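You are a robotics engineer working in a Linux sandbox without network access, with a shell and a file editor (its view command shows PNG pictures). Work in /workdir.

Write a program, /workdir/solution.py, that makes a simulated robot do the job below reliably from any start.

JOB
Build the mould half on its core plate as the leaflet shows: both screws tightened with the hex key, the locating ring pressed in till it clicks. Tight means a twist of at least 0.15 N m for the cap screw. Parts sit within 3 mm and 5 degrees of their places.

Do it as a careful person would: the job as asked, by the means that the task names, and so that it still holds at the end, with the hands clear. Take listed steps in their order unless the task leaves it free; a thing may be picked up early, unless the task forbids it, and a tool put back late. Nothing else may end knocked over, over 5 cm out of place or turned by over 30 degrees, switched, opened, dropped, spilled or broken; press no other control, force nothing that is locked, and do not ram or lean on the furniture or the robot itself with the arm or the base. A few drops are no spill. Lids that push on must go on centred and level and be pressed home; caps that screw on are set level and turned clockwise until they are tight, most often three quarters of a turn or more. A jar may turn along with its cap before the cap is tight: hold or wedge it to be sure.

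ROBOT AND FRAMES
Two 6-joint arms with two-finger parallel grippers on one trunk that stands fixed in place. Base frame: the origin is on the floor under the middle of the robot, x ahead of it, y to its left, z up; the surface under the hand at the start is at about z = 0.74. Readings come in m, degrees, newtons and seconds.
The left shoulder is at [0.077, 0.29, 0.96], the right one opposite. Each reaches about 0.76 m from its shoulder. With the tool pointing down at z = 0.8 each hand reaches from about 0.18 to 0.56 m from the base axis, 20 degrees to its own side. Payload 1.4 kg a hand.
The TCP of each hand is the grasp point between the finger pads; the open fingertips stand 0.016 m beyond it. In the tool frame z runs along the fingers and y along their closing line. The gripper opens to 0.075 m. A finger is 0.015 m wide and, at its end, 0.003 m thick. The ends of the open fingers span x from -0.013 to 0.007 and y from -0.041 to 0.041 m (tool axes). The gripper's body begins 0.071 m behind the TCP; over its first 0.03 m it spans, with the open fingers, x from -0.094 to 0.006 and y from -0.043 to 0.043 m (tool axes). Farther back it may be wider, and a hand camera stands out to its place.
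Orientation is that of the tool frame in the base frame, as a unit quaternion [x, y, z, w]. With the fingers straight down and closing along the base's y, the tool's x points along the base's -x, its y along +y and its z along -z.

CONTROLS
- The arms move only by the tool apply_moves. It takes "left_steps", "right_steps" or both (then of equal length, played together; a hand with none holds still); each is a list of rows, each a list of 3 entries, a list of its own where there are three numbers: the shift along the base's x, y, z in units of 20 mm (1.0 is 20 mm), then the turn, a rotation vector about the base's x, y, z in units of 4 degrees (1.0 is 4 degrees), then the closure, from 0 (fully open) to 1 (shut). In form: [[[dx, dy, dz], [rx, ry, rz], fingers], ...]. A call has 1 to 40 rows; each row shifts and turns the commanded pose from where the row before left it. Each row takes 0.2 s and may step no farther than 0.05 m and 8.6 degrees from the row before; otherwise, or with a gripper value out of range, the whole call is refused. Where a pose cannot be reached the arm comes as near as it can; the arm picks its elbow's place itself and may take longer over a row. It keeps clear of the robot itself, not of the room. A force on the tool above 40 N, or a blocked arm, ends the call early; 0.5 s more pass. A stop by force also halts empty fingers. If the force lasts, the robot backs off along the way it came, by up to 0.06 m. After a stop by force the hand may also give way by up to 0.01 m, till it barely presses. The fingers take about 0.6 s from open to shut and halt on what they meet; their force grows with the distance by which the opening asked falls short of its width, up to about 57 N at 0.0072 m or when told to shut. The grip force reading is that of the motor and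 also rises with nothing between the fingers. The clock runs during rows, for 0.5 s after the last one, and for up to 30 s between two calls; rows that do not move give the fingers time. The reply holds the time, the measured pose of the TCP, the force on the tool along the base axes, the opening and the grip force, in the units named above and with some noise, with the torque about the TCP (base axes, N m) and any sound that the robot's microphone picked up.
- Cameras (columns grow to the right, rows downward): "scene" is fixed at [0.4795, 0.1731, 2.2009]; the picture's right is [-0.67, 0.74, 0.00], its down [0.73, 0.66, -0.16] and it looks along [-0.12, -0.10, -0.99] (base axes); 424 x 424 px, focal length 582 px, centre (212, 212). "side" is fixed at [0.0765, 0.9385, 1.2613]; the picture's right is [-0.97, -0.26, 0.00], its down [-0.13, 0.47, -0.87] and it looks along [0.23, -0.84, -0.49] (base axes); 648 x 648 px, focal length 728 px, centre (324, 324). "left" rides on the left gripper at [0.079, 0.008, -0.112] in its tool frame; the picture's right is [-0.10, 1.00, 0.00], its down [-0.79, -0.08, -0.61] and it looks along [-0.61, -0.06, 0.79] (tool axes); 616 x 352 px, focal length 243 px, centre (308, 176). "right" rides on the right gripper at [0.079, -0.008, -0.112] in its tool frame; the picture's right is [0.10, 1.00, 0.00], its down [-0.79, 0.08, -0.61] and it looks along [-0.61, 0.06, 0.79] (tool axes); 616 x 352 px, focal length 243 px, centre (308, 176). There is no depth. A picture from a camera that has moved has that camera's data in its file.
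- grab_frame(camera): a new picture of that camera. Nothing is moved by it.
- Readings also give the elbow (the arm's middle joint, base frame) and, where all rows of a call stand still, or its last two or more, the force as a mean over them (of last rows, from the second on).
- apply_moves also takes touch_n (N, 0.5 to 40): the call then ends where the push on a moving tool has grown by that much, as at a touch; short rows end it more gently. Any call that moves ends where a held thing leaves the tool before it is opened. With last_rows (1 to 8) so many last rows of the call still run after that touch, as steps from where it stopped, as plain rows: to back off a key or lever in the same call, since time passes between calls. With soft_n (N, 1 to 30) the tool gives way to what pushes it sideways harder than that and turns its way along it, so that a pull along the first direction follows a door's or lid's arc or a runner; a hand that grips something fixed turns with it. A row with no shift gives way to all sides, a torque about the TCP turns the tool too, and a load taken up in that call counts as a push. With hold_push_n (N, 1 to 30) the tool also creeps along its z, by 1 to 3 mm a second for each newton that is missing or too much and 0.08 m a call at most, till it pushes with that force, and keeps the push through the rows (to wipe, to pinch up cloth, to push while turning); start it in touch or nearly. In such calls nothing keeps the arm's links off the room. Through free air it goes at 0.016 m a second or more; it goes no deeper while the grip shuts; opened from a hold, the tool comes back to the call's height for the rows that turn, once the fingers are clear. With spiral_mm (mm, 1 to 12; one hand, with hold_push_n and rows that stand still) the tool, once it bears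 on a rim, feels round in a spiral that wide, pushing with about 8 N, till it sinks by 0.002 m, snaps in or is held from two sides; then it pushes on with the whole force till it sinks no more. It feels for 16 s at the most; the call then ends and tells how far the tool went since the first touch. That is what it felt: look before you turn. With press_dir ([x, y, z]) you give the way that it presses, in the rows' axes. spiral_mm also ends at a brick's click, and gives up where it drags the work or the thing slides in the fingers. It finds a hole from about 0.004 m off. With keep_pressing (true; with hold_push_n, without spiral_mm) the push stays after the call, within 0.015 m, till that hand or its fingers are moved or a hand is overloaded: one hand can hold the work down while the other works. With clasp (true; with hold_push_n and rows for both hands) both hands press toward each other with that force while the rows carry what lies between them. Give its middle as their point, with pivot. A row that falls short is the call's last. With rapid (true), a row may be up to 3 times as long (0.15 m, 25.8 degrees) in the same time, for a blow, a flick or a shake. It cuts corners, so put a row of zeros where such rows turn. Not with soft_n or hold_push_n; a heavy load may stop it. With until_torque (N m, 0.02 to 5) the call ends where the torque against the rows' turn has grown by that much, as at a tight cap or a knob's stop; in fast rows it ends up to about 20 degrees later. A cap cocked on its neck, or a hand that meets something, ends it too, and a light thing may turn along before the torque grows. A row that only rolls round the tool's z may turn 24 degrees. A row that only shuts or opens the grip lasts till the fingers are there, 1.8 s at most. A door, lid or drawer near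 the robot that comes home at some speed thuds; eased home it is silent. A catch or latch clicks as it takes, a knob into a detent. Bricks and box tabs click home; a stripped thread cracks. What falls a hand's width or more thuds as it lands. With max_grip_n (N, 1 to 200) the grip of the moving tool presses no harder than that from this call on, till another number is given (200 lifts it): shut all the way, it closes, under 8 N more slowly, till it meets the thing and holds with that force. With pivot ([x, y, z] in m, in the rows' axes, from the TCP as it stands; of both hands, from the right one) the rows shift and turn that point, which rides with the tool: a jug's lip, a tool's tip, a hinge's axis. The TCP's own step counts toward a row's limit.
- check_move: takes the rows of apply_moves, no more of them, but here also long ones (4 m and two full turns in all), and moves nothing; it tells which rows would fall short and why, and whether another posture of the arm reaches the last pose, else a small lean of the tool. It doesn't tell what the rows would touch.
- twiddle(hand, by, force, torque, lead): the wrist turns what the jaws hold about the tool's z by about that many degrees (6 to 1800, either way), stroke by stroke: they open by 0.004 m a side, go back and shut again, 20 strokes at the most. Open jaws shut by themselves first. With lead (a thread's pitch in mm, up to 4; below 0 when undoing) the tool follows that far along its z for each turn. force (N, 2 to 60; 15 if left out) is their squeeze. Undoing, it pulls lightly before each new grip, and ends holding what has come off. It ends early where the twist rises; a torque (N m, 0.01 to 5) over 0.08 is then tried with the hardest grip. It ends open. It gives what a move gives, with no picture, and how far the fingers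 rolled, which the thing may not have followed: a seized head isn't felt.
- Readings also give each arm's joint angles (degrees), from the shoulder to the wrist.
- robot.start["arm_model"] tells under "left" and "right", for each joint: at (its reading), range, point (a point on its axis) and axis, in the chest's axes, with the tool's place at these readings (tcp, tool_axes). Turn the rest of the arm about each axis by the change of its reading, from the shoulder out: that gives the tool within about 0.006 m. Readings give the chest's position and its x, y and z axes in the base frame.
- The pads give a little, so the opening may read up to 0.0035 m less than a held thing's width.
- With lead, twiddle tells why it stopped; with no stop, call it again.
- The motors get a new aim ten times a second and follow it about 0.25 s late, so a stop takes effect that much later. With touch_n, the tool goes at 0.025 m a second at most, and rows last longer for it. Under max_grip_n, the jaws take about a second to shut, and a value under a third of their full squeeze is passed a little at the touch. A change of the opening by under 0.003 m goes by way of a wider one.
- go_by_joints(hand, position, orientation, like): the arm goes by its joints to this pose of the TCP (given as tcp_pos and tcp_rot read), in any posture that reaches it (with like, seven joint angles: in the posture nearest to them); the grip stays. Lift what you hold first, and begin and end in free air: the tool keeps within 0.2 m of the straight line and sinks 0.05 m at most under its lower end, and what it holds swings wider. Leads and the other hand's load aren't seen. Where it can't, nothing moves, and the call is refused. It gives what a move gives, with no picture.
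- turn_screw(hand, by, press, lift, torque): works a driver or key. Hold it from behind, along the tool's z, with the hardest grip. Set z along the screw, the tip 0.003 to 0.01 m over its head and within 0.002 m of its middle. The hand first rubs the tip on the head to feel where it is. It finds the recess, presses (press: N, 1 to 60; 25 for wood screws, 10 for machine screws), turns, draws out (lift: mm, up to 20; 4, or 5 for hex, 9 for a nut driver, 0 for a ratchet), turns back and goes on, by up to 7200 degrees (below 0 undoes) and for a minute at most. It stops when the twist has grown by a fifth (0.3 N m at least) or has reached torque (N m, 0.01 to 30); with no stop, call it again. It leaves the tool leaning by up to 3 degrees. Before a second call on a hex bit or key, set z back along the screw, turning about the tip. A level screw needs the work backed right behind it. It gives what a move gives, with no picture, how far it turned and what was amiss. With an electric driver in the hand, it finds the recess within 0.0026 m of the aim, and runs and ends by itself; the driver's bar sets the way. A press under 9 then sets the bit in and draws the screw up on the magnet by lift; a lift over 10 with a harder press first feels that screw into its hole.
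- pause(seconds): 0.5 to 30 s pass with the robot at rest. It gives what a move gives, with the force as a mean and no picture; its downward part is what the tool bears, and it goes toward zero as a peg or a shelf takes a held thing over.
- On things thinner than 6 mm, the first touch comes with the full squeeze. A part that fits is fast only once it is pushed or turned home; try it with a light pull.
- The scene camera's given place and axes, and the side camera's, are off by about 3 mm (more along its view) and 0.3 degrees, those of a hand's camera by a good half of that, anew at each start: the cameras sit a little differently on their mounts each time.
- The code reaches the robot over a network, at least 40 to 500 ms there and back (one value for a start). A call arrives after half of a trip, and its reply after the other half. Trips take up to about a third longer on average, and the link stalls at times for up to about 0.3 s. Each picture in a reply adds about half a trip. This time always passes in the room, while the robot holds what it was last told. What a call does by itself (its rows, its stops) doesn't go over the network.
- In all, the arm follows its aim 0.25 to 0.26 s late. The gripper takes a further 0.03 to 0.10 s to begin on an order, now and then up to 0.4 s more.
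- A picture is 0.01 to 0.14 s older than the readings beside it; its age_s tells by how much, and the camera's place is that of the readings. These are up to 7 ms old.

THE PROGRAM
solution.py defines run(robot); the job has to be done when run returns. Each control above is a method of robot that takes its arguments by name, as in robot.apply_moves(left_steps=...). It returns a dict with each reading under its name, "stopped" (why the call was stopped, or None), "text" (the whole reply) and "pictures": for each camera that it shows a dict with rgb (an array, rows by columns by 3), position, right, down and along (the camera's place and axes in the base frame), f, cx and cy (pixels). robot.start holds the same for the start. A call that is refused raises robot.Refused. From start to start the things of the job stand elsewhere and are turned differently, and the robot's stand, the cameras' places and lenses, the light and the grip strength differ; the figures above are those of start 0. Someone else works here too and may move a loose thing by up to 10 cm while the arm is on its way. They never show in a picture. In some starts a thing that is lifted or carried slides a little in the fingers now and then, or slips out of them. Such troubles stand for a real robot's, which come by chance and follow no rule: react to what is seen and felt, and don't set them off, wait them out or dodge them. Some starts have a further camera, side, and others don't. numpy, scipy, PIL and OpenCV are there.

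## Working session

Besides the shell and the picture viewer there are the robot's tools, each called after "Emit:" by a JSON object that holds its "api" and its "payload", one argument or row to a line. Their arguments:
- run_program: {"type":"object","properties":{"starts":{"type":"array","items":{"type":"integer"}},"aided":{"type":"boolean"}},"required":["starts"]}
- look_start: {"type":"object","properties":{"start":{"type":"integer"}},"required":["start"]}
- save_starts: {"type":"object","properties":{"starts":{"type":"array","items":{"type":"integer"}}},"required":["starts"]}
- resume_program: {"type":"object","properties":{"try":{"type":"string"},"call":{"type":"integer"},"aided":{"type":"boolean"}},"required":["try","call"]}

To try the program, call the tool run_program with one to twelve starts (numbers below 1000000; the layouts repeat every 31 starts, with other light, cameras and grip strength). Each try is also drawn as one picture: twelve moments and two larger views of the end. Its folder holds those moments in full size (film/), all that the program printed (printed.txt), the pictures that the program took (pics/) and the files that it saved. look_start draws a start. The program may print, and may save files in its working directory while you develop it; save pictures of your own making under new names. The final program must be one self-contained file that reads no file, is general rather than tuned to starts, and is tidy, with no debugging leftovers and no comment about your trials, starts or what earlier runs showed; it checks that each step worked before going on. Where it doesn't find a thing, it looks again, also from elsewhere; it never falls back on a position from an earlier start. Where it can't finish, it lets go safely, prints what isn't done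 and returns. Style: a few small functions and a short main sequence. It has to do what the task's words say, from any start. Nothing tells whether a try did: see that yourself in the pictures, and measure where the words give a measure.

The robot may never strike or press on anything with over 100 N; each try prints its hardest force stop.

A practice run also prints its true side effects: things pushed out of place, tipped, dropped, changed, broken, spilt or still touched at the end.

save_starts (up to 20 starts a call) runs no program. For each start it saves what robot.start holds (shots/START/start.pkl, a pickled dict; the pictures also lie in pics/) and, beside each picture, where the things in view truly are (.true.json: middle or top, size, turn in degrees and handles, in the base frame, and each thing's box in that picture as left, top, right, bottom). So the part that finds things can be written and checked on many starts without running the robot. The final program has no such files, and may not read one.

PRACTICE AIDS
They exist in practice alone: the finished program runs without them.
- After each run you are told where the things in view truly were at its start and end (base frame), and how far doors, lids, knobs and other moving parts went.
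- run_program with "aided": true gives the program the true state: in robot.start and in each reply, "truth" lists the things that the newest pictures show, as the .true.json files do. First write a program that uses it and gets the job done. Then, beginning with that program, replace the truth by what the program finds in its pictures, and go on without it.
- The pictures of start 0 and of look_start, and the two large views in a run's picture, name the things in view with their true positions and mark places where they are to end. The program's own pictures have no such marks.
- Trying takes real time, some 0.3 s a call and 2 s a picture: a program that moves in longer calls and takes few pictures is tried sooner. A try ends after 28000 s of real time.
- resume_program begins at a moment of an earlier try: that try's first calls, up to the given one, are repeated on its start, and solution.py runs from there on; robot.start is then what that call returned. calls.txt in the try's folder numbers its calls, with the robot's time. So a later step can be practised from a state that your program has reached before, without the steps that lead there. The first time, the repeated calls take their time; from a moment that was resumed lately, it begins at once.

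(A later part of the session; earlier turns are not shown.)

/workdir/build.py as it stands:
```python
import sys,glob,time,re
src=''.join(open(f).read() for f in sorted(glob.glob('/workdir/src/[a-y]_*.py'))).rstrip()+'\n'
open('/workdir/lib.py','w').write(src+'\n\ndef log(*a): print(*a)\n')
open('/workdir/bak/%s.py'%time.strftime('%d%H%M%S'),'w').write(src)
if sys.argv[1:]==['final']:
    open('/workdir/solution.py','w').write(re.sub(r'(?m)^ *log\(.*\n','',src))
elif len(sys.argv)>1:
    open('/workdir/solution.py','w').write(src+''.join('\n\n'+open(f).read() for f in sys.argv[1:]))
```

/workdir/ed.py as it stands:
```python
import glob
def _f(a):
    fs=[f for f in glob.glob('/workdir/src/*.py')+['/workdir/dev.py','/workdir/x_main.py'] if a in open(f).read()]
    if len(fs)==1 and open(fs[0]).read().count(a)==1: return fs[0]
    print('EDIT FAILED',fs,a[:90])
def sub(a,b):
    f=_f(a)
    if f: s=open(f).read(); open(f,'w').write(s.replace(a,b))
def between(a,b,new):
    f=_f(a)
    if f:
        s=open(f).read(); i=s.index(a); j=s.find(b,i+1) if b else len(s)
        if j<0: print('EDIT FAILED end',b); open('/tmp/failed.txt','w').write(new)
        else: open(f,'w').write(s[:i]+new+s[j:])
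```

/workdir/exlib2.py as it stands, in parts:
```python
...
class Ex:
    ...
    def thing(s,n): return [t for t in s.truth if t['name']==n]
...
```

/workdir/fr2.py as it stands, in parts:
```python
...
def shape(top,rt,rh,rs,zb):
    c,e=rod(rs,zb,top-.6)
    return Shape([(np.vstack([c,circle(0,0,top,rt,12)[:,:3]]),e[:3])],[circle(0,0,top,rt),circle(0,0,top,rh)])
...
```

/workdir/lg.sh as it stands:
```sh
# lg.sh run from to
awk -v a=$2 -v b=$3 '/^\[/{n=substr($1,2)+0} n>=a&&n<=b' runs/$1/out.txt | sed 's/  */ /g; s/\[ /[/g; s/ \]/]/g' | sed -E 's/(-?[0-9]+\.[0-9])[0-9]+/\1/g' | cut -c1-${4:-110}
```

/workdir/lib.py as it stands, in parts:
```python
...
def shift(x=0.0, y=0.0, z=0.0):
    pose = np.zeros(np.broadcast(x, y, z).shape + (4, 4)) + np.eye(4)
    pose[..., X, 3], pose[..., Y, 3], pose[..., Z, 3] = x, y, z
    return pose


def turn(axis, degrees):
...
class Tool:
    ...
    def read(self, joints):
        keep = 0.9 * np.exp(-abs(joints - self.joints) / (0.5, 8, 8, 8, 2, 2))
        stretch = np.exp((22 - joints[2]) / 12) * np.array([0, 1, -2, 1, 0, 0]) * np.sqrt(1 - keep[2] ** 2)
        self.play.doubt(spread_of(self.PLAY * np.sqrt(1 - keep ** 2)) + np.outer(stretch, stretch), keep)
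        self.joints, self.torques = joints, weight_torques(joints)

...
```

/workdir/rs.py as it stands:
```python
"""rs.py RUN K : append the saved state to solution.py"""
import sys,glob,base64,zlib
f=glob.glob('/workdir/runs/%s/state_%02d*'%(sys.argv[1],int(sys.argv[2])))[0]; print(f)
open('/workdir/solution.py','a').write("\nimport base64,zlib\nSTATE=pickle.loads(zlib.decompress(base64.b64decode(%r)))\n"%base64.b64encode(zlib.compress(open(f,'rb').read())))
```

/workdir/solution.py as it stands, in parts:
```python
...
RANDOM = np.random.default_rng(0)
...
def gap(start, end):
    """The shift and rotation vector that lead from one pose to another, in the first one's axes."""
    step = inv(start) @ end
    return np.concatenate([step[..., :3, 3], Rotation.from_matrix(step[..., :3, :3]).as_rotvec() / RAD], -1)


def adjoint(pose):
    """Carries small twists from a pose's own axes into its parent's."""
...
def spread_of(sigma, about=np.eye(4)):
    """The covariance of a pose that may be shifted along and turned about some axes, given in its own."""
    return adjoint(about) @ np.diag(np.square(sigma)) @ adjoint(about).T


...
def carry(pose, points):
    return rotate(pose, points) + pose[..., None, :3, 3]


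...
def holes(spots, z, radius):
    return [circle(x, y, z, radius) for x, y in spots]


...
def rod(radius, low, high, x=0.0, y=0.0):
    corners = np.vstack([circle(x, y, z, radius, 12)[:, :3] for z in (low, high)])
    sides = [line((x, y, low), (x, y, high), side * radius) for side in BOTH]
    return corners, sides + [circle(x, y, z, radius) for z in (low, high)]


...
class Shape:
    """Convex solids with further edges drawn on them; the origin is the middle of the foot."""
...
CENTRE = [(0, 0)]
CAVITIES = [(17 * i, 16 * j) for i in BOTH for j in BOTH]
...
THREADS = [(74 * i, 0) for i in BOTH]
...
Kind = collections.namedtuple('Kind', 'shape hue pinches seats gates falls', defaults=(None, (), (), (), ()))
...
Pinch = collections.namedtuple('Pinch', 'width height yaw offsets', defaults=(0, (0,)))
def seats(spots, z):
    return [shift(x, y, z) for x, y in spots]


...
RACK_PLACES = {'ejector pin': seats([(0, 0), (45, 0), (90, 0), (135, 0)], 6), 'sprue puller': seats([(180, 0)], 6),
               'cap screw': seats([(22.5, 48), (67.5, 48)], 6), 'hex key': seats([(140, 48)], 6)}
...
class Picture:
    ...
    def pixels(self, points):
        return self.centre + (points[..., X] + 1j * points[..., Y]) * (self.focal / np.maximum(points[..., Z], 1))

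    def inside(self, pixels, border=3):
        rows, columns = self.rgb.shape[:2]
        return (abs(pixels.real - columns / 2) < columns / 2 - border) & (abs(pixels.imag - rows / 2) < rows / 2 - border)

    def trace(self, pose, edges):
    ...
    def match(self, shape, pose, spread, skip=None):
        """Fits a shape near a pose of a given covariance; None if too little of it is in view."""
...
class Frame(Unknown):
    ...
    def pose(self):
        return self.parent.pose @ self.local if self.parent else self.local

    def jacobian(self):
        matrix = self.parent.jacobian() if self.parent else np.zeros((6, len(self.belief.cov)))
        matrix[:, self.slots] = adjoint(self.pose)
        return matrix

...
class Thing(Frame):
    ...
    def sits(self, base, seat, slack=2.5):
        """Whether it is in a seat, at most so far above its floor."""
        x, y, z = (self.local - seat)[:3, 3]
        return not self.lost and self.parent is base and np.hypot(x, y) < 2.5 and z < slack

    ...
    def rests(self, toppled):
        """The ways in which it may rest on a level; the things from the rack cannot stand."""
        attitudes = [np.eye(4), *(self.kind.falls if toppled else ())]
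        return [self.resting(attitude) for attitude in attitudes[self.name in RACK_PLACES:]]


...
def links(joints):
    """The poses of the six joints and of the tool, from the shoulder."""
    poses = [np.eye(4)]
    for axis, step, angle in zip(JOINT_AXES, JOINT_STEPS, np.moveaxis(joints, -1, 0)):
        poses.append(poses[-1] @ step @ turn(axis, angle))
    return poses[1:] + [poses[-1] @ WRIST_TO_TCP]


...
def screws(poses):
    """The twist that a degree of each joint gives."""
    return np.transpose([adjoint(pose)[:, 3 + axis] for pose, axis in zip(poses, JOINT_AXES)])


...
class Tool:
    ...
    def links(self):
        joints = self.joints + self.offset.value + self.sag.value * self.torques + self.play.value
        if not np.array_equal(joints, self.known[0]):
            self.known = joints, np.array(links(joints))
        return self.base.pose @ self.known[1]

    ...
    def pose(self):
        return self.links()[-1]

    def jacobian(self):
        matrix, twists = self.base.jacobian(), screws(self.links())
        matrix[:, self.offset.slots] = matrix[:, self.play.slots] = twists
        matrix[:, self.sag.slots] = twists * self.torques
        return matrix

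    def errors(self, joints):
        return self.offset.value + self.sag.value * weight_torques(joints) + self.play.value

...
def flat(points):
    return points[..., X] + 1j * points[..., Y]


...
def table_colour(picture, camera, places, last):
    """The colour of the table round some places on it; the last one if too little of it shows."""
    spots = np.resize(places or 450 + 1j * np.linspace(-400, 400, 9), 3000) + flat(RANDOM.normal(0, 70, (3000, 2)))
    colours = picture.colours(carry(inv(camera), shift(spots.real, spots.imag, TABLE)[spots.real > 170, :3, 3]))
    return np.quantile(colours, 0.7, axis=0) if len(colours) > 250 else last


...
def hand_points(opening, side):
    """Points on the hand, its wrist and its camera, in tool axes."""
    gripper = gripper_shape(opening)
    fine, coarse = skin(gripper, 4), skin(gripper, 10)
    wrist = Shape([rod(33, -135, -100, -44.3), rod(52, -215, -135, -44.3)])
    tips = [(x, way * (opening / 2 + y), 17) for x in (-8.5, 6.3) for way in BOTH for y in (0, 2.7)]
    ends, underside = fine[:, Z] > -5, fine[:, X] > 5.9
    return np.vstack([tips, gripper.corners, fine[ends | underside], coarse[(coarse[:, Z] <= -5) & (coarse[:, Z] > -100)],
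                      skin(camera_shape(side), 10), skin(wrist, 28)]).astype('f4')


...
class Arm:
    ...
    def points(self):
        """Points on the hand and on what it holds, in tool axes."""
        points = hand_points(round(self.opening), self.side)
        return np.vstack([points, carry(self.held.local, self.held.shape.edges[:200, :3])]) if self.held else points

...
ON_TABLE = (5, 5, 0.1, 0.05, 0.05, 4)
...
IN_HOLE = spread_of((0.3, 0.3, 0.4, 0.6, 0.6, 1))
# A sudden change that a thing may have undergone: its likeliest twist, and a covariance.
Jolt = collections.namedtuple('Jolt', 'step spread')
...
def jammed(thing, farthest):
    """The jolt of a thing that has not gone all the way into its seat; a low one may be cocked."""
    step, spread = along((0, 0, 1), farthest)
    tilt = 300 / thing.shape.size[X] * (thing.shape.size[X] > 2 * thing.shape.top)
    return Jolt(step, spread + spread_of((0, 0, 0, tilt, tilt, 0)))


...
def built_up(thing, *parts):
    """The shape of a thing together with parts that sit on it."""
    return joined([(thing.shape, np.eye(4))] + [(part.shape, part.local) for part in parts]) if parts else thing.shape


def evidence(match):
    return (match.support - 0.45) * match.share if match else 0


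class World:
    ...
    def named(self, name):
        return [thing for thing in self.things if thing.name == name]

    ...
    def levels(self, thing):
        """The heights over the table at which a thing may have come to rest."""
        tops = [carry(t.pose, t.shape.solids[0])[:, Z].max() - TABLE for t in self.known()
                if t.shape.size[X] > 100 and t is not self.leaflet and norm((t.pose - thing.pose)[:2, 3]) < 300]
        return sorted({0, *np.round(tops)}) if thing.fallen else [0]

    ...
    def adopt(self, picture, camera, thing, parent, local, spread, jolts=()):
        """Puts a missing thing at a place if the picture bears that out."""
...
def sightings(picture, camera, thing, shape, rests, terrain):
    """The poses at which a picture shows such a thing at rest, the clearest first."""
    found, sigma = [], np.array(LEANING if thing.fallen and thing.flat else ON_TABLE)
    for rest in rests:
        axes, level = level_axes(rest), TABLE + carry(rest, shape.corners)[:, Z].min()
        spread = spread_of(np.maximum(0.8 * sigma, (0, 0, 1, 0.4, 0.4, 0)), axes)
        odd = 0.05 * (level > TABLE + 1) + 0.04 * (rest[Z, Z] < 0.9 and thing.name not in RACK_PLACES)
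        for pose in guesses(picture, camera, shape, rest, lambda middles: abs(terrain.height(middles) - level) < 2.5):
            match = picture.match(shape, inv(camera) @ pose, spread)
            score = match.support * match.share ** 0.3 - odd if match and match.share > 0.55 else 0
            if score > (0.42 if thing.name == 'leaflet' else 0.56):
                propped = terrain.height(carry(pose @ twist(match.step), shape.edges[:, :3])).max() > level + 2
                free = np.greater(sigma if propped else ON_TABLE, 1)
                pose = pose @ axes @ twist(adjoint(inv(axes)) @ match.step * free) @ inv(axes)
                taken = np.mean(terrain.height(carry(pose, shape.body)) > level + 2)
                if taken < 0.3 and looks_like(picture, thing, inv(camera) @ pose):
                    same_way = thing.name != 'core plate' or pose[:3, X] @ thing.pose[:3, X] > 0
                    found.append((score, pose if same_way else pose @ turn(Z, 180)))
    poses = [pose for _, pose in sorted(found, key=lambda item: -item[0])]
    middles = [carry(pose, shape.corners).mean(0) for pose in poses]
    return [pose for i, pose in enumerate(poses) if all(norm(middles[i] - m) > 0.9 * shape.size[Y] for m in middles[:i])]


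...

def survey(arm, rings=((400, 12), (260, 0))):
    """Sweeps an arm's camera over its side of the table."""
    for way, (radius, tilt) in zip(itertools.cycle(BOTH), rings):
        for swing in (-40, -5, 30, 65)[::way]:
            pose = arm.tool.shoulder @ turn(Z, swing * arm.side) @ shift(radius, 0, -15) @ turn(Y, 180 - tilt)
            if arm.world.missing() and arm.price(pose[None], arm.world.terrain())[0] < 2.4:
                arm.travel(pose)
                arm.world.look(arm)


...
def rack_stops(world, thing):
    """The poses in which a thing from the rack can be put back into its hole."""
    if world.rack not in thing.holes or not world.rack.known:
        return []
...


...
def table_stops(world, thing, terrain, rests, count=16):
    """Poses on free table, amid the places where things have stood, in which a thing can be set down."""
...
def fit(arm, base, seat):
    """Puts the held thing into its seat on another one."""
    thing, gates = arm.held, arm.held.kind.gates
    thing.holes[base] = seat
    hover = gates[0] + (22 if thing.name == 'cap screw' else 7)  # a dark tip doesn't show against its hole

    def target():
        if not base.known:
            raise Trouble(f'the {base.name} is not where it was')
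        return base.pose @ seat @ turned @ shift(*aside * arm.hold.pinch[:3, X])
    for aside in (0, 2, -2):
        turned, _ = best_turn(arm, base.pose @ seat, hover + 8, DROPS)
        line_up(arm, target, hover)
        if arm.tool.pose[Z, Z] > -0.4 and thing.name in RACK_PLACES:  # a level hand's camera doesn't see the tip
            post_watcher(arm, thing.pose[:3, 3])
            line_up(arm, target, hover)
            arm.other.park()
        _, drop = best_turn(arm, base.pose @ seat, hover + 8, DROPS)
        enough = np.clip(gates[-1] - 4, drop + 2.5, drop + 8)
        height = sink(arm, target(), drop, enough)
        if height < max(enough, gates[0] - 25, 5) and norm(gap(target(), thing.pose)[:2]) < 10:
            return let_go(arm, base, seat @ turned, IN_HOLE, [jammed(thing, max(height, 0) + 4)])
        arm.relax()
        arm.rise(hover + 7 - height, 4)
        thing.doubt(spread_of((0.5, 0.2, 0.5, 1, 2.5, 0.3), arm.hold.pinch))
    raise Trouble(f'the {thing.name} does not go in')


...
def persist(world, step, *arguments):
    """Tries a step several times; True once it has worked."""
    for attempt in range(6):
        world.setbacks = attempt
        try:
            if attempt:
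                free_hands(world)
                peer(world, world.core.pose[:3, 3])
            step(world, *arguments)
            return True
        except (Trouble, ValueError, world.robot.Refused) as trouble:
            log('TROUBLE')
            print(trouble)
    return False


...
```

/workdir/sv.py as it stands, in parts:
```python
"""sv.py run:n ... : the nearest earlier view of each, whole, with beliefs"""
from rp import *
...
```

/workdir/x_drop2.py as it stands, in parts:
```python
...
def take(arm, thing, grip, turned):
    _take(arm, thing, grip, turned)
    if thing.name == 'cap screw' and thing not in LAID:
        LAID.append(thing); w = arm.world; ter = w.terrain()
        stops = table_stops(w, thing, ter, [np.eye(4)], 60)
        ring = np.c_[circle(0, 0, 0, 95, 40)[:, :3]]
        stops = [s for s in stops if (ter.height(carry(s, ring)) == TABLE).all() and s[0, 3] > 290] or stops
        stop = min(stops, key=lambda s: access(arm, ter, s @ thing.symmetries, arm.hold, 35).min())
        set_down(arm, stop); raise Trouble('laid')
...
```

Emit:
{"api": "resume_program", "payload": {
  "try": "019_start93",
  "call": 598,
  "aided": true
}}

```text
start 93: the program ran to its end; ended at 1835 s after 182 calls; force stops 0; side effects: none; picture: runs/024_start93/film.png
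truly, at the start (base frame, m): core plate middle [0.466, 0.077, 0.787], turned 95.0 degrees; support plate middle [0.32, 0.463, 0.745], turned -77.0 degrees; pin retainer middle [0.243, 0.212, 0.746], turned -77.0 degrees; ejector plate middle [0.515, 0.346, 0.744], turned 170.0 degrees; clamp plate middle [0.355, -0.22, 0.746], turned -65.0 degrees; core insert middle [0.37, 0.152, 0.751], turned 92.0 degrees; ejector pin middle [0.452, -0.146, 0.78], turned -87.0 degrees; core insert middle [0.612, -0.23, 0.751], turned -140.0 degrees; ejector pin middle [0.454, -0.191, 0.78], turned -87.0 degrees; core insert middle [0.371, 0.017, 0.751], turned 2.0 degrees; ejector pin middle [0.456, -0.236, 0.78], turned -87.0 degrees; core insert middle [0.25, -0.232, 0.751], turned 61.0 degrees; ejector pin middle [0.458, -0.281, 0.78], turned -87.0 degrees; sprue puller middle [0.461, -0.326, 0.774], turned -87.0 degrees; return spring middle [0.224, 0.073, 0.753], turned -48.0 degrees; spacer block middle [0.349, 0.337, 0.771], turned 18.0 degrees
truly, at the end (base frame, m): core plate middle [0.466, 0.077, 0.787], turned 95.0 degrees; support plate middle [0.466, 0.077, 0.769], turned 95.0 degrees; pin retainer middle [0.466, 0.077, 0.806], turned -85.0 degrees; ejector plate middle [0.466, 0.077, 0.816], turned 95.0 degrees; clamp plate middle [0.466, 0.077, 0.832], turned -85.0 degrees; ejector pin middle [0.452, 0.058, 0.777], turned -130.0 degrees; ejector pin middle [0.449, 0.092, 0.777], turned -100.0 degrees; return spring middle [0.462, 0.122, 0.787], turned -100.0 degrees; spacer block middle [0.459, 0.15, 0.795], turned -85.0 degrees; spacer block middle [0.474, 0.003, 0.795], turned 96.0 degrees; cap screw middle [0.315, 0.05, 0.784], turned -6.0 degrees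; cap screw middle [0.503, -0.212, 0.79], turned -87.0 degrees; locating ring middle [0.263, -0.002, 0.746], turned 142.0 degrees
```

```bash
cd /workdir && sh lg.sh 024_start93 0 260 130 | head -70
```

```text
[0] === STEP 19 install cap screw t=1377
[0] plan cap screw right tilt 30 x 0 w 12 price 1.8 take 0.8 use 0.9 
[9] width 12.4 [0.6 0.0 0.1 -0.0 0.2 0.1]
[20] not cap screw rack [504.1 -162.8 746.0] 1.0 None
[20] found cap screw [411.1 156.2 767.6] 0.0 [0.8 0.6 0.2]
[20] left True [0.8 0.6 0.2] [64.6 -120.7 27.6 -117.3 15.3 121.0]
[20] TROUBLE
laid
[23] LOST cap screw [0.1 0.7 0.0]
[27] found cap screw [425.3 59.3 824.6] 0.0 [0.6 1. 6.4]
[27] plan cap screw left tilt 72 x 0 w 12 price 16.3 take 11.2 use 5.1 
[29] jolt cap screw [-0.2 -4.1 -4.0 1.7 0. -0.0] [0.2 0.5]
[29] confirm True [0.5 1. 1.5] [-0.1 -4.1 -4.0 1.7 -0. -0.0]
there is no room to take the cap screw
[31] TROUBLE
no arm can bring the cap screw to its place
[39] found cap screw [182.0 622.9 743.6] 0.0 [0.5 1. 0.2]
[39] plan cap screw left tilt -85 x 0 w 12 price 16.7 take 1.8 use 5.7 RELAY [382.4 -15.9 743.6]
[41] LOST cap screw [0.3 1. 2.8]
[41] confirm False [0.3 1. 2.8] [0. 0. 0. -0. 0. 0.]
the cap screw is not where it was
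[69] found cap screw [316.6 56.7 743.6] 0.0 [0.5 1. 0.]
[69] plan cap screw right tilt 72 x 0 w 12 price 9.2 take 3.2 use 5.6 
[72] LOST cap screw [0.0 1. 0.1]
[72] not cap screw rack [504.1 -163.0 746.0] 1.0 None
[72] found cap screw [437.9 0.9 841.6] 0.0 [0.9 0.6 0.7]
[72] confirm True [0.9 0.6 0.7] [-95.2 98.8 92.6 -169.6 -0. 5.2]
the cap screw is not where it was
[72] plan cap screw left tilt -70 x 0 w 12 price 12.9 take 1.7 use 4.9 
[75] LOST cap screw [0.0 1. 0.0]
[75] confirm False [0.0 1. 0.0] [-0. -0.0 0.0 0.0 0. 0.]
the cap screw is not where it was
[85] found cap screw [418.7 74.1 767.6] 0.0 [0.6 0.7 0.0]
[87] TROUBLE
no arm can bring the cap screw to its place
[91] found cap screw [322.0 60.7 743.6] 0.0 [0.6 0.8 0.0]
[93] TROUBLE
no arm can bring the cap screw to its place
[95] found cap screw [445.3 12. 767.6] 0.0 [0.5 0.7 1.0]
[97] not cap screw rack [504.0 -162.9 746.] 1.0 [0.0 0.7 0.0]
[97] TROUBLE
no arm can bring the cap screw to its place
[112] not cap screw rack [503.9 -162.9 746.] 1.0 [0.1 0.7 11.7]
[129] found cap screw [316.3 56.6 743.6] 0.0 [0.6 1. 0.0]
[129] plan cap screw right tilt 72 x 0 w 12 price 9.6 take 3.1 use 4.5 
[132] LOST cap screw [0.1 1. 0.3]
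[132] not cap screw rack [503.9 -162.9 746.] 1.0 None
[132] confirm None None [0. -0.0 0.0 -0. -0. 0.]
the cap screw is not where it was
[139] not cap screw [182.1 699.0 743.6] 0.0 [0.5 1. 0.3]
[143] found cap screw [314.8 55.8 743.6] 0.0 [0.6 1. 0.]
[143] plan cap screw right tilt 72 x 0 w 12 price 12.1 take 2.2 use 6.0 
[146] LOST cap screw [0.1 1. 0.4]
[146] not cap screw rack [503.9 -163. 745.9] 1.0 None
[146] found cap screw [426.8 137.5 841.6] 0.0 [0.7 0.8 1.0]
[146] confirm True [0.7 0.8 1.0] [-97.4 137.5 20.2 39.3 -0.0 -1.2]
the cap screw is not where it was
[146] plan cap screw left tilt 85 x 0 w 12 price 12.9 take 4.2 use 5.3 
[149] LOST cap screw [0.2 0.8 0.8]
[149] confirm False [0.2 0.8 0.8] [-0. -0. -0. -0. 0. 0.]
the cap screw is not where it was
[153] found cap screw [317.8 55.8 743.6] 0.0 [0.6 1. 0.0]
[153] plan cap screw left tilt 72 x 0 w 12 price 17.9 take 10.6 use 5.5 
[155] LOST cap screw [0.1 1. 0.6]
[155] confirm False [0.1 1. 0.6] [-0. 0.0 -0.0 0. 0. -0.]
the cap screw is not where it was
[163] found cap screw [518.6 -94.7 777.6] 0.0 [0.5 0.5 0.3]
[163] plan cap screw right tilt -85 x 0 w 12 price 19.4 take 2.9 use 6.4 RELAY [381.0 -81.3 743.6]
[166] LOST cap screw [0.1 0.9 8.5]
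[166] not cap screw rack [503.9 -162.9 745.9] 1.0 [0.1 0.4 1.5]
```

```bash
cd /workdir && python - <<'E'
s=open('x_drop2.py').read()
s=s.replace("        stop = min(","        stops = [s @ shift(z=1) @ turn(Z, a) @ turn(Y, 9) for s in stops[:8] for a in range(0, 360, 45)]\n        stop = min(")
open('x_drop2.py','w').write(s)
E
python build.py dev.py x_drop2.py x_main.py; python rs.py 019_start93 18
```

```text
/workdir/runs/019_start93/state_18_598.pkl
```

Emit:
{"api": "resume_program", "payload": {
  "try": "019_start93",
  "call": 598,
  "aided": true
}}

```text
start 93: the program ran to its end; ended at 1969 s after 239 calls; force stops 0; side effects: none; picture: runs/025_start93/film.png
truly, at the start (base frame, m): core plate middle [0.466, 0.077, 0.787], turned 95.0 degrees; support plate middle [0.32, 0.463, 0.745], turned -77.0 degrees; pin retainer middle [0.243, 0.212, 0.746], turned -77.0 degrees; ejector plate middle [0.515, 0.346, 0.744], turned 170.0 degrees; clamp plate middle [0.355, -0.22, 0.746], turned -65.0 degrees; core insert middle [0.37, 0.152, 0.751], turned 92.0 degrees; ejector pin middle [0.452, -0.146, 0.78], turned -87.0 degrees; core insert middle [0.612, -0.23, 0.751], turned -140.0 degrees; ejector pin middle [0.454, -0.191, 0.78], turned -87.0 degrees; core insert middle [0.371, 0.017, 0.751], turned 2.0 degrees; ejector pin middle [0.456, -0.236, 0.78], turned -87.0 degrees; core insert middle [0.25, -0.232, 0.751], turned 61.0 degrees; ejector pin middle [0.458, -0.281, 0.78], turned -87.0 degrees; sprue puller middle [0.461, -0.326, 0.774], turned -87.0 degrees; return spring middle [0.224, 0.073, 0.753], turned -48.0 degrees; spacer block middle [0.349, 0.337, 0.771], turned 18.0 degrees
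truly, at the end (base frame, m): core plate middle [0.466, 0.077, 0.787], turned 95.0 degrees; support plate middle [0.466, 0.077, 0.769], turned 95.0 degrees; pin retainer middle [0.466, 0.076, 0.806], turned -85.0 degrees; ejector plate middle [0.466, 0.076, 0.816], turned 95.0 degrees; clamp plate middle [0.466, 0.077, 0.832], turned -85.0 degrees; ejector pin middle [0.452, 0.058, 0.777], turned -130.0 degrees; ejector pin middle [0.448, 0.092, 0.777], turned -100.0 degrees; return spring middle [0.462, 0.122, 0.787], turned -100.0 degrees; spacer block middle [0.459, 0.15, 0.795], turned -85.0 degrees; spacer block middle [0.473, 0.003, 0.795], turned 96.0 degrees; cap screw middle [0.473, 0.003, 0.808], turned -173.0 degrees; cap screw middle [0.46, 0.15, 0.808], turned -100.0 degrees; locating ring middle [0.263, -0.002, 0.746], turned 142.0 degrees; leaflet middle [0.659, 0.028, 0.873], turned -88.0 degrees; pin holder middle [0.48, -0.235, 0.758], turned -87.0 degrees
```

```bash
cd /workdir && sh lg.sh 025_start93 0 260 130 | head -70
```

```text
[0] === STEP 19 install cap screw t=1377
[0] plan cap screw right tilt 30 x 0 w 12 price 1.8 take 0.8 use 0.9 
[9] width 11.8 [0.1 0.3 -0.7 -0. 0.1 -0.0]
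[20] found cap screw [325.3 43.8 743.6] 0.0 [0.8 1. 0.1]
[20] left True [0.8 1. 0.1] [-3.9 3.3 2.0 -6.7 79.0 5.9]
[20] TROUBLE
laid
[23] plan cap screw left tilt -85 x 0 w 12 price 15.7 take 1.1 use 5.8 RELAY [464.0 214.3 743.6]
[31] width 11.9 [0.7 -0.1 -0.1 -0.1 -0.0 -0.1]
[32] SLIP [327.2 43.9 771.6] None
[32] TROUBLE
the cap screw slipped out of the fingers
[33] TROUBLE
the left arm was stopped in row 1 (left hand): the held thing left the tool; the commanded pose is now the measured one
[37] found cap screw [326.7 45.4 743.5] 0.0 [0.9 1. 0.2]
[37] plan cap screw left tilt -85 x 0 w 12 price 15.4 take 1.2 use 6.0 RELAY [369.6 -23.4 743.6]
[43] width 11.7 [-0.6 -2. -1.4 -0.0 -0.1 0.2]
[45] hold True [0.8 0.4 3.3] [-0.1 1.8 -0.2 1.2 0.1 -0.]
[54] found cap screw [370.2 -23.6 743.6] 0.0 [0.8 1. 0.0]
[54] left True [0.8 1. 0.0] [0.0 0.4 -0.5 -0. 0.0 -180.]
[54] plan cap screw right tilt 72 x 0 w 12 price 9.2 take 2.1 use 7.1 
[62] width 11.4 [1.1 0.4 -1.7 0.1 0.3 0.1]
[64] hold True [0.9 0.7 4.2] [7.0 -0.4 0.8 -0.2 -4.6 0.]
[68] watcher 3.2 dist 291 across -90 down 17 [-10. 40. 69. 69. 44. 85.]
[71] across True [0.9 0.7 0.3] True [0.8 0.5 15.4] [-6.7 -0.1 -0.4] core [0.7 0.6 2.8]
[71] hold True [0.8 0.5 15.4] [-6.5 -0.0 -0.3 -0.0 3.8 0.0]
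[74] across True [0.9 0.7 1.2] True [0.8 0.5 1.5] [-1.6 -0.0 -0.3] core [0.7 0.6 0.1]
[74] hold True [0.8 0.5 1.5] [-1.1 -0.2 -0.1 -0.1 0.7 0.0]
[77] across True [0.8 0.7 1.1] True [0.8 0.5 0.3] [-0.7 -0.0 -0.2] core [0.7 0.6 0.4]
[80] across True [0.9 0.7 1.4] True [0.8 0.5 0.2] [-0.4 -0. -0.3] core [0.7 0.6 0.5]
[80] line 3 [0.2 0.0 -1.0 -0.0 0.3 0.1]
[82] sink to 70 [0.0 0.1 70.0 -0.1 0.1 0.]
[83] sink to 65 [-0.8 -0.9 64.4 -0.1 0.1 0.1]
[84] sink to 56 [-0.6 -0.1 55.4 -0.1 0.1 0.1]
[85] sink to 30 [-0.4 -0.3 30.1 -0.2 0.0 0.2]
[86] sink to 5 [-0.5 -0.3 5.7 0.0 0.0 0.1]
[87] sink to -1 [-0.1 0.0 -0.1 0.0 0.0 0.1]
[91] left True [0.7 0.3 1.7] [-0.0 -0.1 -0.1 0.6 -0.0 -0.0]
[91] === STEP 20 install cap screw t=1588
[91] plan cap screw right tilt 45 x 0 w 12 price 4.0 take 1.7 use 0.4 
[97] width 11.8 [-0.1 -1.4 -0.2 0.0 0.1 -0.2]
[98] SLIP [509.1 -207.9 803.1] stopped in row 10 (right hand): the held thing left the tool; the commanded pose is now the measure
[98] TROUBLE
the cap screw slipped out of the fingers
[104] not cap screw rack [506.3 -207.8 746.0] 1.0 [0.1 0.1 0.8]
[106] found cap screw rack [506.4 -207.6 747.1] 1.0 [0.8 0.7 14.]
[106] plan cap screw right tilt 52 x 0 w 12 price 5.5 take 2.2 use 2.0 
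[114] width 11.8 [-1. -1.6 -0.9 -0.4 0.2 0.2]
[116] hold True [0.8 0.8 4.5] [-2.2 1.7 0.0 1.3 1.5 -0.]
[125] not cap screw rack [506.3 -207.8 746.0] 1.0 None
[125] found cap screw [310.9 118.3 743.6] 0.0 [0.5 0.6 1.3]
[125] left True [0.5 0.6 1.3] [3.3 3.4 3.1 10.4 78.8 -9.2]
[125] TROUBLE
laid
[128] plan cap screw left tilt 72 x 0 w 12 price 13.8 take 5.0 use 4.7 
[130] jolt cap screw [0.3 -4.5 0.2 -2.9 0. 0.0] [0.3 0.8]
[130] confirm True [0.8 1. 1.7] [0.0 -4.5 0.3 -2.9 0. 0.0]
[136] width 11.9 [0.3 -0.0 0.3 0.3 -0.1 0.]
[138] hold True [0.9 0.7 7.8] [7.8 -1.9 0.8 -1.2 -5.1 -0.0]
[140] hold True [0.9 0.7 28.1] [1.7 1.0 0.1 0.6 -1.0 0.]
[142] hold True [0.8 0.7 1.9] [0.9 0.2 0.1 0.1 -0.4 0.]
[146] line 3 [-0.0 1.1 -0.5 0.3 0.1 0.0]
[147] sink to 71 [0.9 -2.4 74.8 -0.5 -0.2 -0.0]
[148] wiggled [-0.0 -1.0 74.6 -0.2 -0.1 0.0]
[149] sink to 68 [3.8 -1.8 74.8 -0.6 -1.1 0.3]
[150] wiggled [0.3 -1.5 74.9 -0.2 0.0 -0.1]
[151] sink to 68 [3.4 -2.2 74.8 -0.6 -0.7 0.0]
[152] wiggled [1.9 -2.9 75.3 -0.3 -0.1 0.2]
[153] sink to 68 [4.1 -3.6 75.0 -0.7 -1.0 0.3]
[154] wiggled [-1.6 -2.1 74.9 -0.0 -0.0 -0.1]
```

```bash
cd /workdir && sh lg.sh 025_start93 154 260 130 | grep -v "sink to\|wiggled" | head -30; python sv.py 025_start93:146 025_start93:71 025_start93:70 025_start93:138
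```

```text
[160] hold True [0.9 0.8 6.] [5.7 -0.2 1. -0.1 -3.6 0.]
[176] hold True [0.9 0.8 0.7] [2.2 -0.2 0.2 -0.1 -1.3 -0.]
[192] TROUBLE
the cap screw does not go in
[194] hold True [0.9 0.8 0.4] [1.4 -0.1 -0.1 -0.1 -0.8 0.]
[201] not cap screw rack [506.5 -207.7 746.0] 1.0 None
[201] found cap screw [399.0 -41.8 743.5] 0.0 [0.8 1. 0.1]
[201] left True [0.8 1. 0.1] [-0.0 -2.5 -1.0 -3.5 0. 0.1]
[203] plan cap screw left tilt -70 x 0 w 12 price 11.4 take 2.7 use 7.3 
[210] width 11.6 [-1.1 -0.4 -1.4 -0.0 -0.1 0.0]
[212] hold True [0.7 0.4 0.2] [-0.8 0.0 -0.4 0.1 0.7 0.]
[218] watcher 3.6 dist 241 across 99 down 7 [61. 31. 99. 5. 34. 31.]
[221] across True [0.9 0.4 0.0] True [0.9 0.5 1.2] [0.8 -0.0 -1.0] core [0.6 0.6 0.5]
[221] hold True [0.9 0.5 1.2] [0.8 -0.0 -0.9 -0.0 -0.5 -0.]
[224] across True [0.9 0.4 1.6] True [0.9 0.5 0.3] [0.0 -0.0 -0.5] core [0.6 0.6 1.3]
[227] across True [0.9 0.4 1.5] True [0.8 0.5 0.1] [0.2 -0.0 -0.2] core [0.6 0.6 1.5]
[237] left True [0.8 0.3 0.2] [0.0 -0.0 0. 0.1 0.2 0.]
[237] === STEP 21 tighten t=1968
Traceback (most recent call last):
 File "solution.py", line 1983, in run
 try: main(r)
 ~~~~^^^
 File "solution.py", line 1950, in run
 while steps and persist(world, *steps[0][1:]):
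 ~~~~~~~^^^^^^^^^^^^^^^^^^^^^^
 File "solution.py", line 2029, in persist
 ok = _persist(w, *a); save_state(w, STEP[0]); return ok
 File "solution.py", line 1936, in persist
 step(world, *arguments)
 ~~~~^^^^^^^^^^^^^^^^^^^
```

View /workdir/v/a.png

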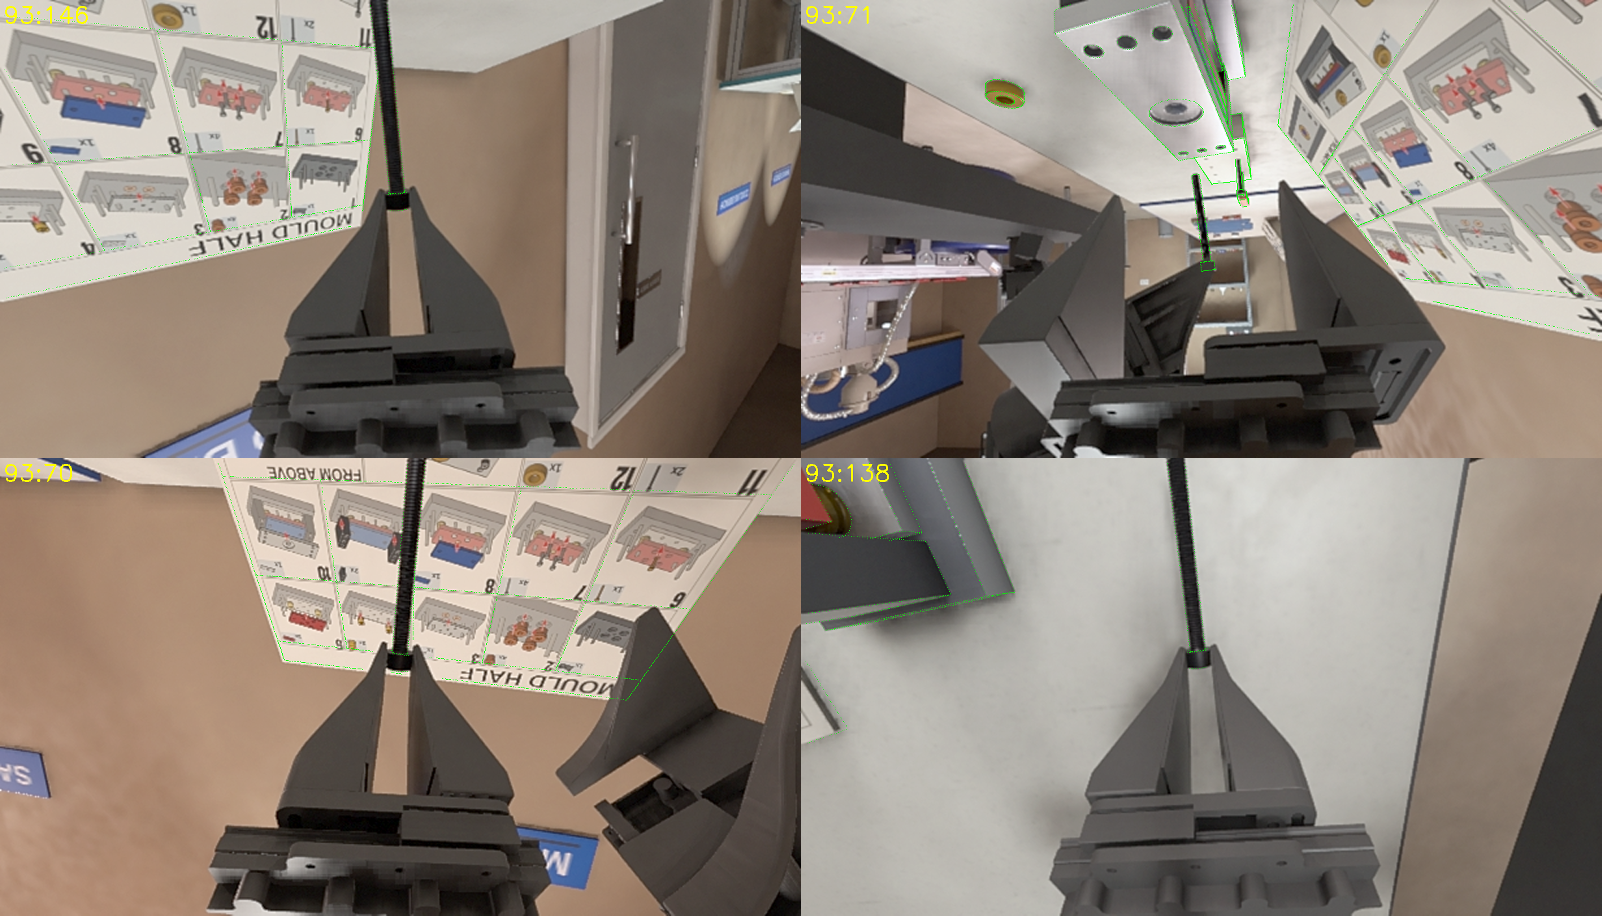

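```bash
cd /workdir && python - <<'E'
from ed import *
sub("        if arm.tool.pose[Z, Z] > -0.4 and thing.name in RACK_PLACES:  # a level hand's camera doesn't see the tip",
    "        if thing.name in RACK_PLACES and (aside or arm.tool.pose[Z, Z] > -0.5):  # a level hand doesn't see the tip")
sub("    for attempt in range(6):\n        world.setbacks","    for attempt in range(8):\n        world.setbacks")
E
python build.py final; wc -l solution.py; awk 'length>120{print NR": "length": "$0}' solution.py; python -m pyflakes solution.py 2>&1 | head; python -m pycodestyle --version 2>&1 | head -1; grep -n "log(" solution.py
```

```text
1920 solution.py
207: 123:     return Kind(Shape([rod(head, neck, top), rod(shank, 1.6, neck)]), hue, [Pinch(12, top - 11.5)], places, gates, [lying])
220: 122:     'spacer block': Kind(Shape([box(24, 56, 0, 62)], [circle(0, y, z, 4.1) for y in (-18, 0, 18) for z in (0, 62)]), None,
224: 124:     'core insert': Kind(Shape([rod(10.8, 15.3, 22.6), rod(8.6, 0, 15.3)], holes(CENTRE, 22.6, 3.8) + holes(CENTRE, 0, 3.1)),
225: 123:                         22, [Pinch(22, 12.5), Pinch(18, -1)], seats(CAVITIES, 1), [23, 15.5], [turn(Y, 82), turn(Y, 180)]),
270: 122:         return (abs(pixels.real - columns / 2) < columns / 2 - border) & (abs(pixels.imag - rows / 2) < rows / 2 - border)
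295: 125:                 cv2.fillConvexPoly(self.unexplained, cv2.convexHull(np.c_[pixels.real, pixels.imag].round().astype('i4')), 0)
340: 128:         steep, askew = (np.sqrt(np.einsum('ijk,ijk->ij', s, s)) for s in (across * cos + down * sin, down * cos - across * sin))
610: 123:         spread, miss = jacobian @ self.base.belief.cov @ jacobian.T, gap(self.pose, self.shoulder @ links(self.joints)[-1])
776: 122:     return np.vstack([tips, gripper.corners, fine[ends | underside], coarse[(coarse[:, Z] <= -5) & (coarse[:, Z] > -100)],
796: 122:         return columns + self.SIZE[1] * np.clip((points[..., Y] + 0.5 - self.CORNER[Y]).astype('i4'), 0, self.SIZE[0] - 1)
1010: 123:         twists = adjoint(shift(*-point)) @ screws(self.tool.base.pose @ np.array(links(joints + self.tool.errors(joints))))
1099: 124:         picture.white = self.whites[name] = table_colour(picture, camera.pose, places, self.whites.get(name, picture.white))
1107: 136:             match = picture.match(self.leaflet.shape, inv(camera.pose) @ self.leaflet.pose, spread_of(ON_TABLE) + IN_HOLE, self.leaflet)
1144: 123:         shape = built_up(thing, *(part for part in self.things if part.parent is thing and part.fitted and not part.round))
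1172: 122:                 if near and thing.lost and base.known and not any(t.sits(base, seat, 99) for t in self.named(thing.name)):
1174: 131:                     thing.fallen = not self.adopt(picture, camera, thing, base, seat, spread, [jammed(thing, thing.kind.gates[0])])
1190: 122:             rests = [shift(z=level) @ rest for level in self.levels(spare[0]) for rest in spare[0].rests(spare[0].fallen)]
1232: 121:     return [pose for i, pose in enumerate(poses) if all(norm(middles[i] - m) > 0.9 * shape.size[Y] for m in middles[:i])]
1284: 122:     worth = 1000 * abs((flat(rays) / own).imag) * abs(own) / norm(rays, axis=1) ** 2 - prices / 10 - (rays[:, Z] < 40) / 2
1307: 122:     sweeps = [functools.partial(survey, arm, rings) for rings in (((400, 12), (260, 0)), ((480, 30), (330, 0), (190, -5)))
1411: 129:         order = np.argsort(awkward + RANDOM.uniform(0, 2000, len(spots)) * (awkward > 110) + RANDOM.uniform(0, 4000, len(spots)))
1644: 123:     for stops in itertools.chain([rack_stops(world, thing)] * 2, (table_stops(world, thing, terrain, [r]) for r in rests)):
python3.13: No module named pyflakes
python3.13: No module named pycodestyle
```

```bash
cd /workdir && cat > /tmp/e.py <<'E'
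from ed import *
sub("""    return Kind(Shape([rod(head, neck, top), rod(shank, 1.6, neck)]), hue, [Pinch(12, top - 11.5)], places, gates, [lying])
""","""    shape = Shape([rod(head, neck, top), rod(shank, 1.6, neck)])
    return Kind(shape, hue, [Pinch(12, top - 11.5)], places, gates, [lying])
""")
sub("""for z in (0, 62)]), None,
                         [Pinch(56, 42), Pinch(24, 46, 90)], seats(THREADS, 24), [70], [turn(Y, 90), turn(X, 90)]),""",
"""for z in (0, 62)]),
                         None, [Pinch(56, 42), Pinch(24, 46, 90)], seats(THREADS, 24), [70],
                         [turn(Y, 90), turn(X, 90)]),""")
sub("""rod(8.6, 0, 15.3)], holes(CENTRE, 22.6, 3.8) + holes(CENTRE, 0, 3.1)),
                        22, [Pinch(22, 12.5), Pinch(18, -1)], seats(CAVITIES, 1), [23, 15.5], [turn(Y, 82), turn(Y, 180)]),""",
"""rod(8.6, 0, 15.3)],
                              holes(CENTRE, 22.6, 3.8) + holes(CENTRE, 0, 3.1)),
                        22, [Pinch(22, 12.5), Pinch(18, -1)], seats(CAVITIES, 1), [23, 15.5],
                        [turn(Y, 82), turn(Y, 180)]),""")
sub("""        rows, columns = self.rgb.shape[:2]
        return (abs(pixels.real - columns / 2) < columns / 2 - border) & (abs(pixels.imag - rows / 2) < rows / 2 - border)
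""","""        down, across = np.divide(self.rgb.shape[:2], 2)
        return (abs(pixels.real - across) < across - border) & (abs(pixels.imag - down) < down - border)
""")
sub("""                cv2.fillConvexPoly(self.unexplained, cv2.convexHull(np.c_[pixels.real, pixels.imag].round().astype('i4')), 0)
""","""                hull = cv2.convexHull(np.c_[pixels.real, pixels.imag].round().astype('i4'))
                cv2.fillConvexPoly(self.unexplained, hull, 0)
""")
sub("""        steep, askew = (np.sqrt(np.einsum('ijk,ijk->ij', s, s)) for s in (across * cos + down * sin, down * cos - across * sin))
""","""        slopes = across * cos + down * sin, down * cos - across * sin
        steep, askew = (np.sqrt(np.einsum('ijk,ijk->ij', s, s)) for s in slopes)
""")
sub("""        spread, miss = jacobian @ self.base.belief.cov @ jacobian.T, gap(self.pose, self.shoulder @ links(self.joints)[-1])
""","""        spread = jacobian @ self.base.belief.cov @ jacobian.T
        miss = gap(self.pose, self.shoulder @ links(self.joints)[-1])
""")
sub("""    ends, underside = fine[:, Z] > -5, fine[:, X] > 5.9
    return np.vstack([tips, gripper.corners, fine[ends | underside], coarse[(coarse[:, Z] <= -5) & (coarse[:, Z] > -100)],
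""","""    ends, underside, roots = fine[:, Z] > -5, fine[:, X] > 5.9, (coarse[:, Z] <= -5) & (coarse[:, Z] > -100)
    return np.vstack([tips, gripper.corners, fine[ends | underside], coarse[roots],
""")
sub("""        return columns + self.SIZE[1] * np.clip((points[..., Y] + 0.5 - self.CORNER[Y]).astype('i4'), 0, self.SIZE[0] - 1)
""","""        rows = np.clip((points[..., Y] + 0.5 - self.CORNER[Y]).astype('i4'), 0, self.SIZE[0] - 1)
        return columns + self.SIZE[1] * rows
""")
sub("""        twists = adjoint(shift(*-point)) @ screws(self.tool.base.pose @ np.array(links(joints + self.tool.errors(joints))))
""","""        poses = self.tool.base.pose @ np.array(links(joints + self.tool.errors(joints)))
        twists = adjoint(shift(*-point)) @ screws(poses)
""")
sub("""        picture.white = self.whites[name] = table_colour(picture, camera.pose, places, self.whites.get(name, picture.white))
""","""        self.whites[name] = table_colour(picture, camera.pose, places, self.whites.get(name, picture.white))
        picture.white = self.whites[name]
""")
sub("""            match = picture.match(self.leaflet.shape, inv(camera.pose) @ self.leaflet.pose, spread_of(ON_TABLE) + IN_HOLE, self.leaflet)
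            self.leaflet.lost = evidence(match) < -0.1
""","""            pose, spread = inv(camera.pose) @ self.leaflet.pose, spread_of(ON_TABLE) + IN_HOLE
            self.leaflet.lost = evidence(picture.match(self.leaflet.shape, pose, spread, self.leaflet)) < -0.1
""")
sub("""        shape = built_up(thing, *(part for part in self.things if part.parent is thing and part.fitted and not part.round))
""","""        shape = built_up(thing, *(t for t in self.things if t.parent is thing and t.fitted and not t.round))
""")
sub("""                if near and thing.lost and base.known and not any(t.sits(base, seat, 99) for t in self.named(thing.name)):
                    spread = IN_HOLE + spread_of((0, 0, 0.5, 0, 0, 15 * (base is self.rack)))
                    thing.fallen = not self.adopt(picture, camera, thing, base, seat, spread, [jammed(thing, thing.kind.gates[0])])
""","""                taken = any(t.sits(base, seat, 99) for t in self.named(thing.name))
                if near and thing.lost and base.known and not taken:
                    spread = IN_HOLE + spread_of((0, 0, 0.5, 0, 0, 15 * (base is self.rack)))
                    jolts = [jammed(thing, thing.kind.gates[0])]
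                    thing.fallen = not self.adopt(picture, camera, thing, base, seat, spread, jolts)
""")
sub("""            rests = [shift(z=level) @ rest for level in self.levels(spare[0]) for rest in spare[0].rests(spare[0].fallen)]
""","""            rests = [shift(z=z) @ rest for z in self.levels(spare[0]) for rest in spare[0].rests(spare[0].fallen)]
""")
sub("""    middles = [carry(pose, shape.corners).mean(0) for pose in poses]
    return [pose for i, pose in enumerate(poses) if all(norm(middles[i] - m) > 0.9 * shape.size[Y] for m in middles[:i])]
""","""    middles, apart = [carry(pose, shape.corners).mean(0) for pose in poses], 0.9 * shape.size[Y]
    return [pose for i, pose in enumerate(poses) if all(norm(middles[i] - middle) > apart for middle in middles[:i])]
""")
sub("""    worth = 1000 * abs((flat(rays) / own).imag) * abs(own) / norm(rays, axis=1) ** 2 - prices / 10 - (rays[:, Z] < 40) / 2
""","""    across = abs((flat(rays) / own).imag) * abs(own)
    worth = 1000 * across / norm(rays, axis=1) ** 2 - prices / 10 - (rays[:, Z] < 40) / 2
""")
sub("""    sweeps = [functools.partial(survey, arm, rings) for rings in (((400, 12), (260, 0)), ((480, 30), (330, 0), (190, -5)))
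              for arm in world.arms]
""","""    sweeps = [functools.partial(survey, arm, rings) for rings in SWEEPS for arm in world.arms]
""")
sub("def survey(arm, rings=((400, 12), (260, 0))):","def survey(arm, rings=SWEEPS[0]):")
sub("# A sudden change that a thing may","SWEEPS = ((400, 12), (260, 0)), ((480, 30), (330, 0), (190, -5))  # the hand's reach and tilt, ring by ring\n# A sudden change that a thing may")
sub("""        order = np.argsort(awkward + RANDOM.uniform(0, 2000, len(spots)) * (awkward > 110) + RANDOM.uniform(0, 4000, len(spots)))
""","""        luck = RANDOM.uniform(0, 2000, len(spots)) * (awkward > 110) + RANDOM.uniform(0, 4000, len(spots))
        order = np.argsort(awkward + luck)
""")
sub("""    for stops in itertools.chain([rack_stops(world, thing)] * 2, (table_stops(world, thing, terrain, [r]) for r in rests)):
""","""    on_table = (table_stops(world, thing, terrain, [rest]) for rest in rests)
    for stops in itertools.chain([rack_stops(world, thing)] * 2, on_table):
""")
E
python /tmp/e.py; python - <<'E'
s=open('/workdir/build.py').read()
s=s.replace("src=''.join(open(f).read() for","src='\\n\\n\\n'.join(open(f).read().strip('\\n') for")
open('/workdir/build.py','w').write(s)
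E
python build.py final; awk 'length>120{print NR": "length": "$0}' solution.py
cat > lint.py <<'E'
import ast,builtins,symtable,re,collections
src=open('/workdir/solution.py').read(); tree=ast.parse(src)
top=symtable.symtable(src,'s','exec'); G={s.get_name() for s in top.get_symbols() if s.is_assigned() or s.is_imported() or s.is_namespace()}
def walk(t):
    for s in t.get_symbols():
        if s.is_global() and s.get_name() not in G and not hasattr(builtins,s.get_name()): print('undefined',t.get_name(),s.get_name())
    for c in t.get_children(): walk(c)
walk(top)
words=collections.Counter(re.findall(r'\w+',src))
for n in ast.walk(tree):
    if isinstance(n,(ast.FunctionDef,ast.ClassDef)) and words[n.name]<2: print('unused def',n.name)
    if isinstance(n,ast.FunctionDef):
        st={x.id for x in ast.walk(n) if isinstance(x,ast.Name) and isinstance(x.ctx,ast.Store)}|{a.arg for a in n.args.args}
        ld={x.id for x in ast.walk(n) if isinstance(x,ast.Name) and isinstance(x.ctx,ast.Load)}
        if st-ld-{'_','self'}: print('unused local',n.name,st-ld-{'_','self'})
        if n.end_lineno-n.lineno>26: print('long',n.name,n.end_lineno-n.lineno)
for g in G:
    if words[g]<2: print('unused global',g)
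at=collections.defaultdict(set)
for n in ast.walk(tree):
    if isinstance(n,ast.Attribute): at[n.attr].add(type(n.ctx).__name__)
print('store only',[a for a,c in at.items() if c=={'Store'}])
print('blank3',len(re.findall(r'\n\n\n\n',src)), 'open(' in src, 'truth' in src)
E
python lint.py; grep -n "#" solution.py | grep -v "# ----" | cut -c1-170
```

```text
long guesses 27
long shove 28
long tighten 28
long look 27
long track 27
store only []
blank3 0 False False
95:# An edge point is a row: place, direction, and the radius of the rod whose outline it is.
189:# hue: the middle of a coloured thing's hues; seats: where it goes on the core plate; gates: the heights over
190:# its seat at which it enters a hole; falls: how it may lie after a fall.
192:# Where the fingers may take a thing: its width there, the height of their tips, the tool's yaw and shifts.
1034:SWEEPS = ((400, 12), (260, 0)), ((480, 30), (330, 0), (190, -5))  # the hand's reach and tilt, ring by ring
1035:# A sudden change that a thing may have undergone: its likeliest twist, and a covariance.
1577:    hover = gates[0] + (22 if thing.name == 'cap screw' else 7)  # a dark tip doesn't show against its hole
1586:        if thing.name in RACK_PLACES and (aside or arm.tool.pose[Z, Z] > -0.5):  # a level hand doesn't see the tip
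1714:TIGHT = 0.32  # N m as read: the twist that the job asks for, and more than the joints' friction on top
1715:SPANS = (186, 126, 66)  # whole sixths of a turn and the key's play in the socket
```

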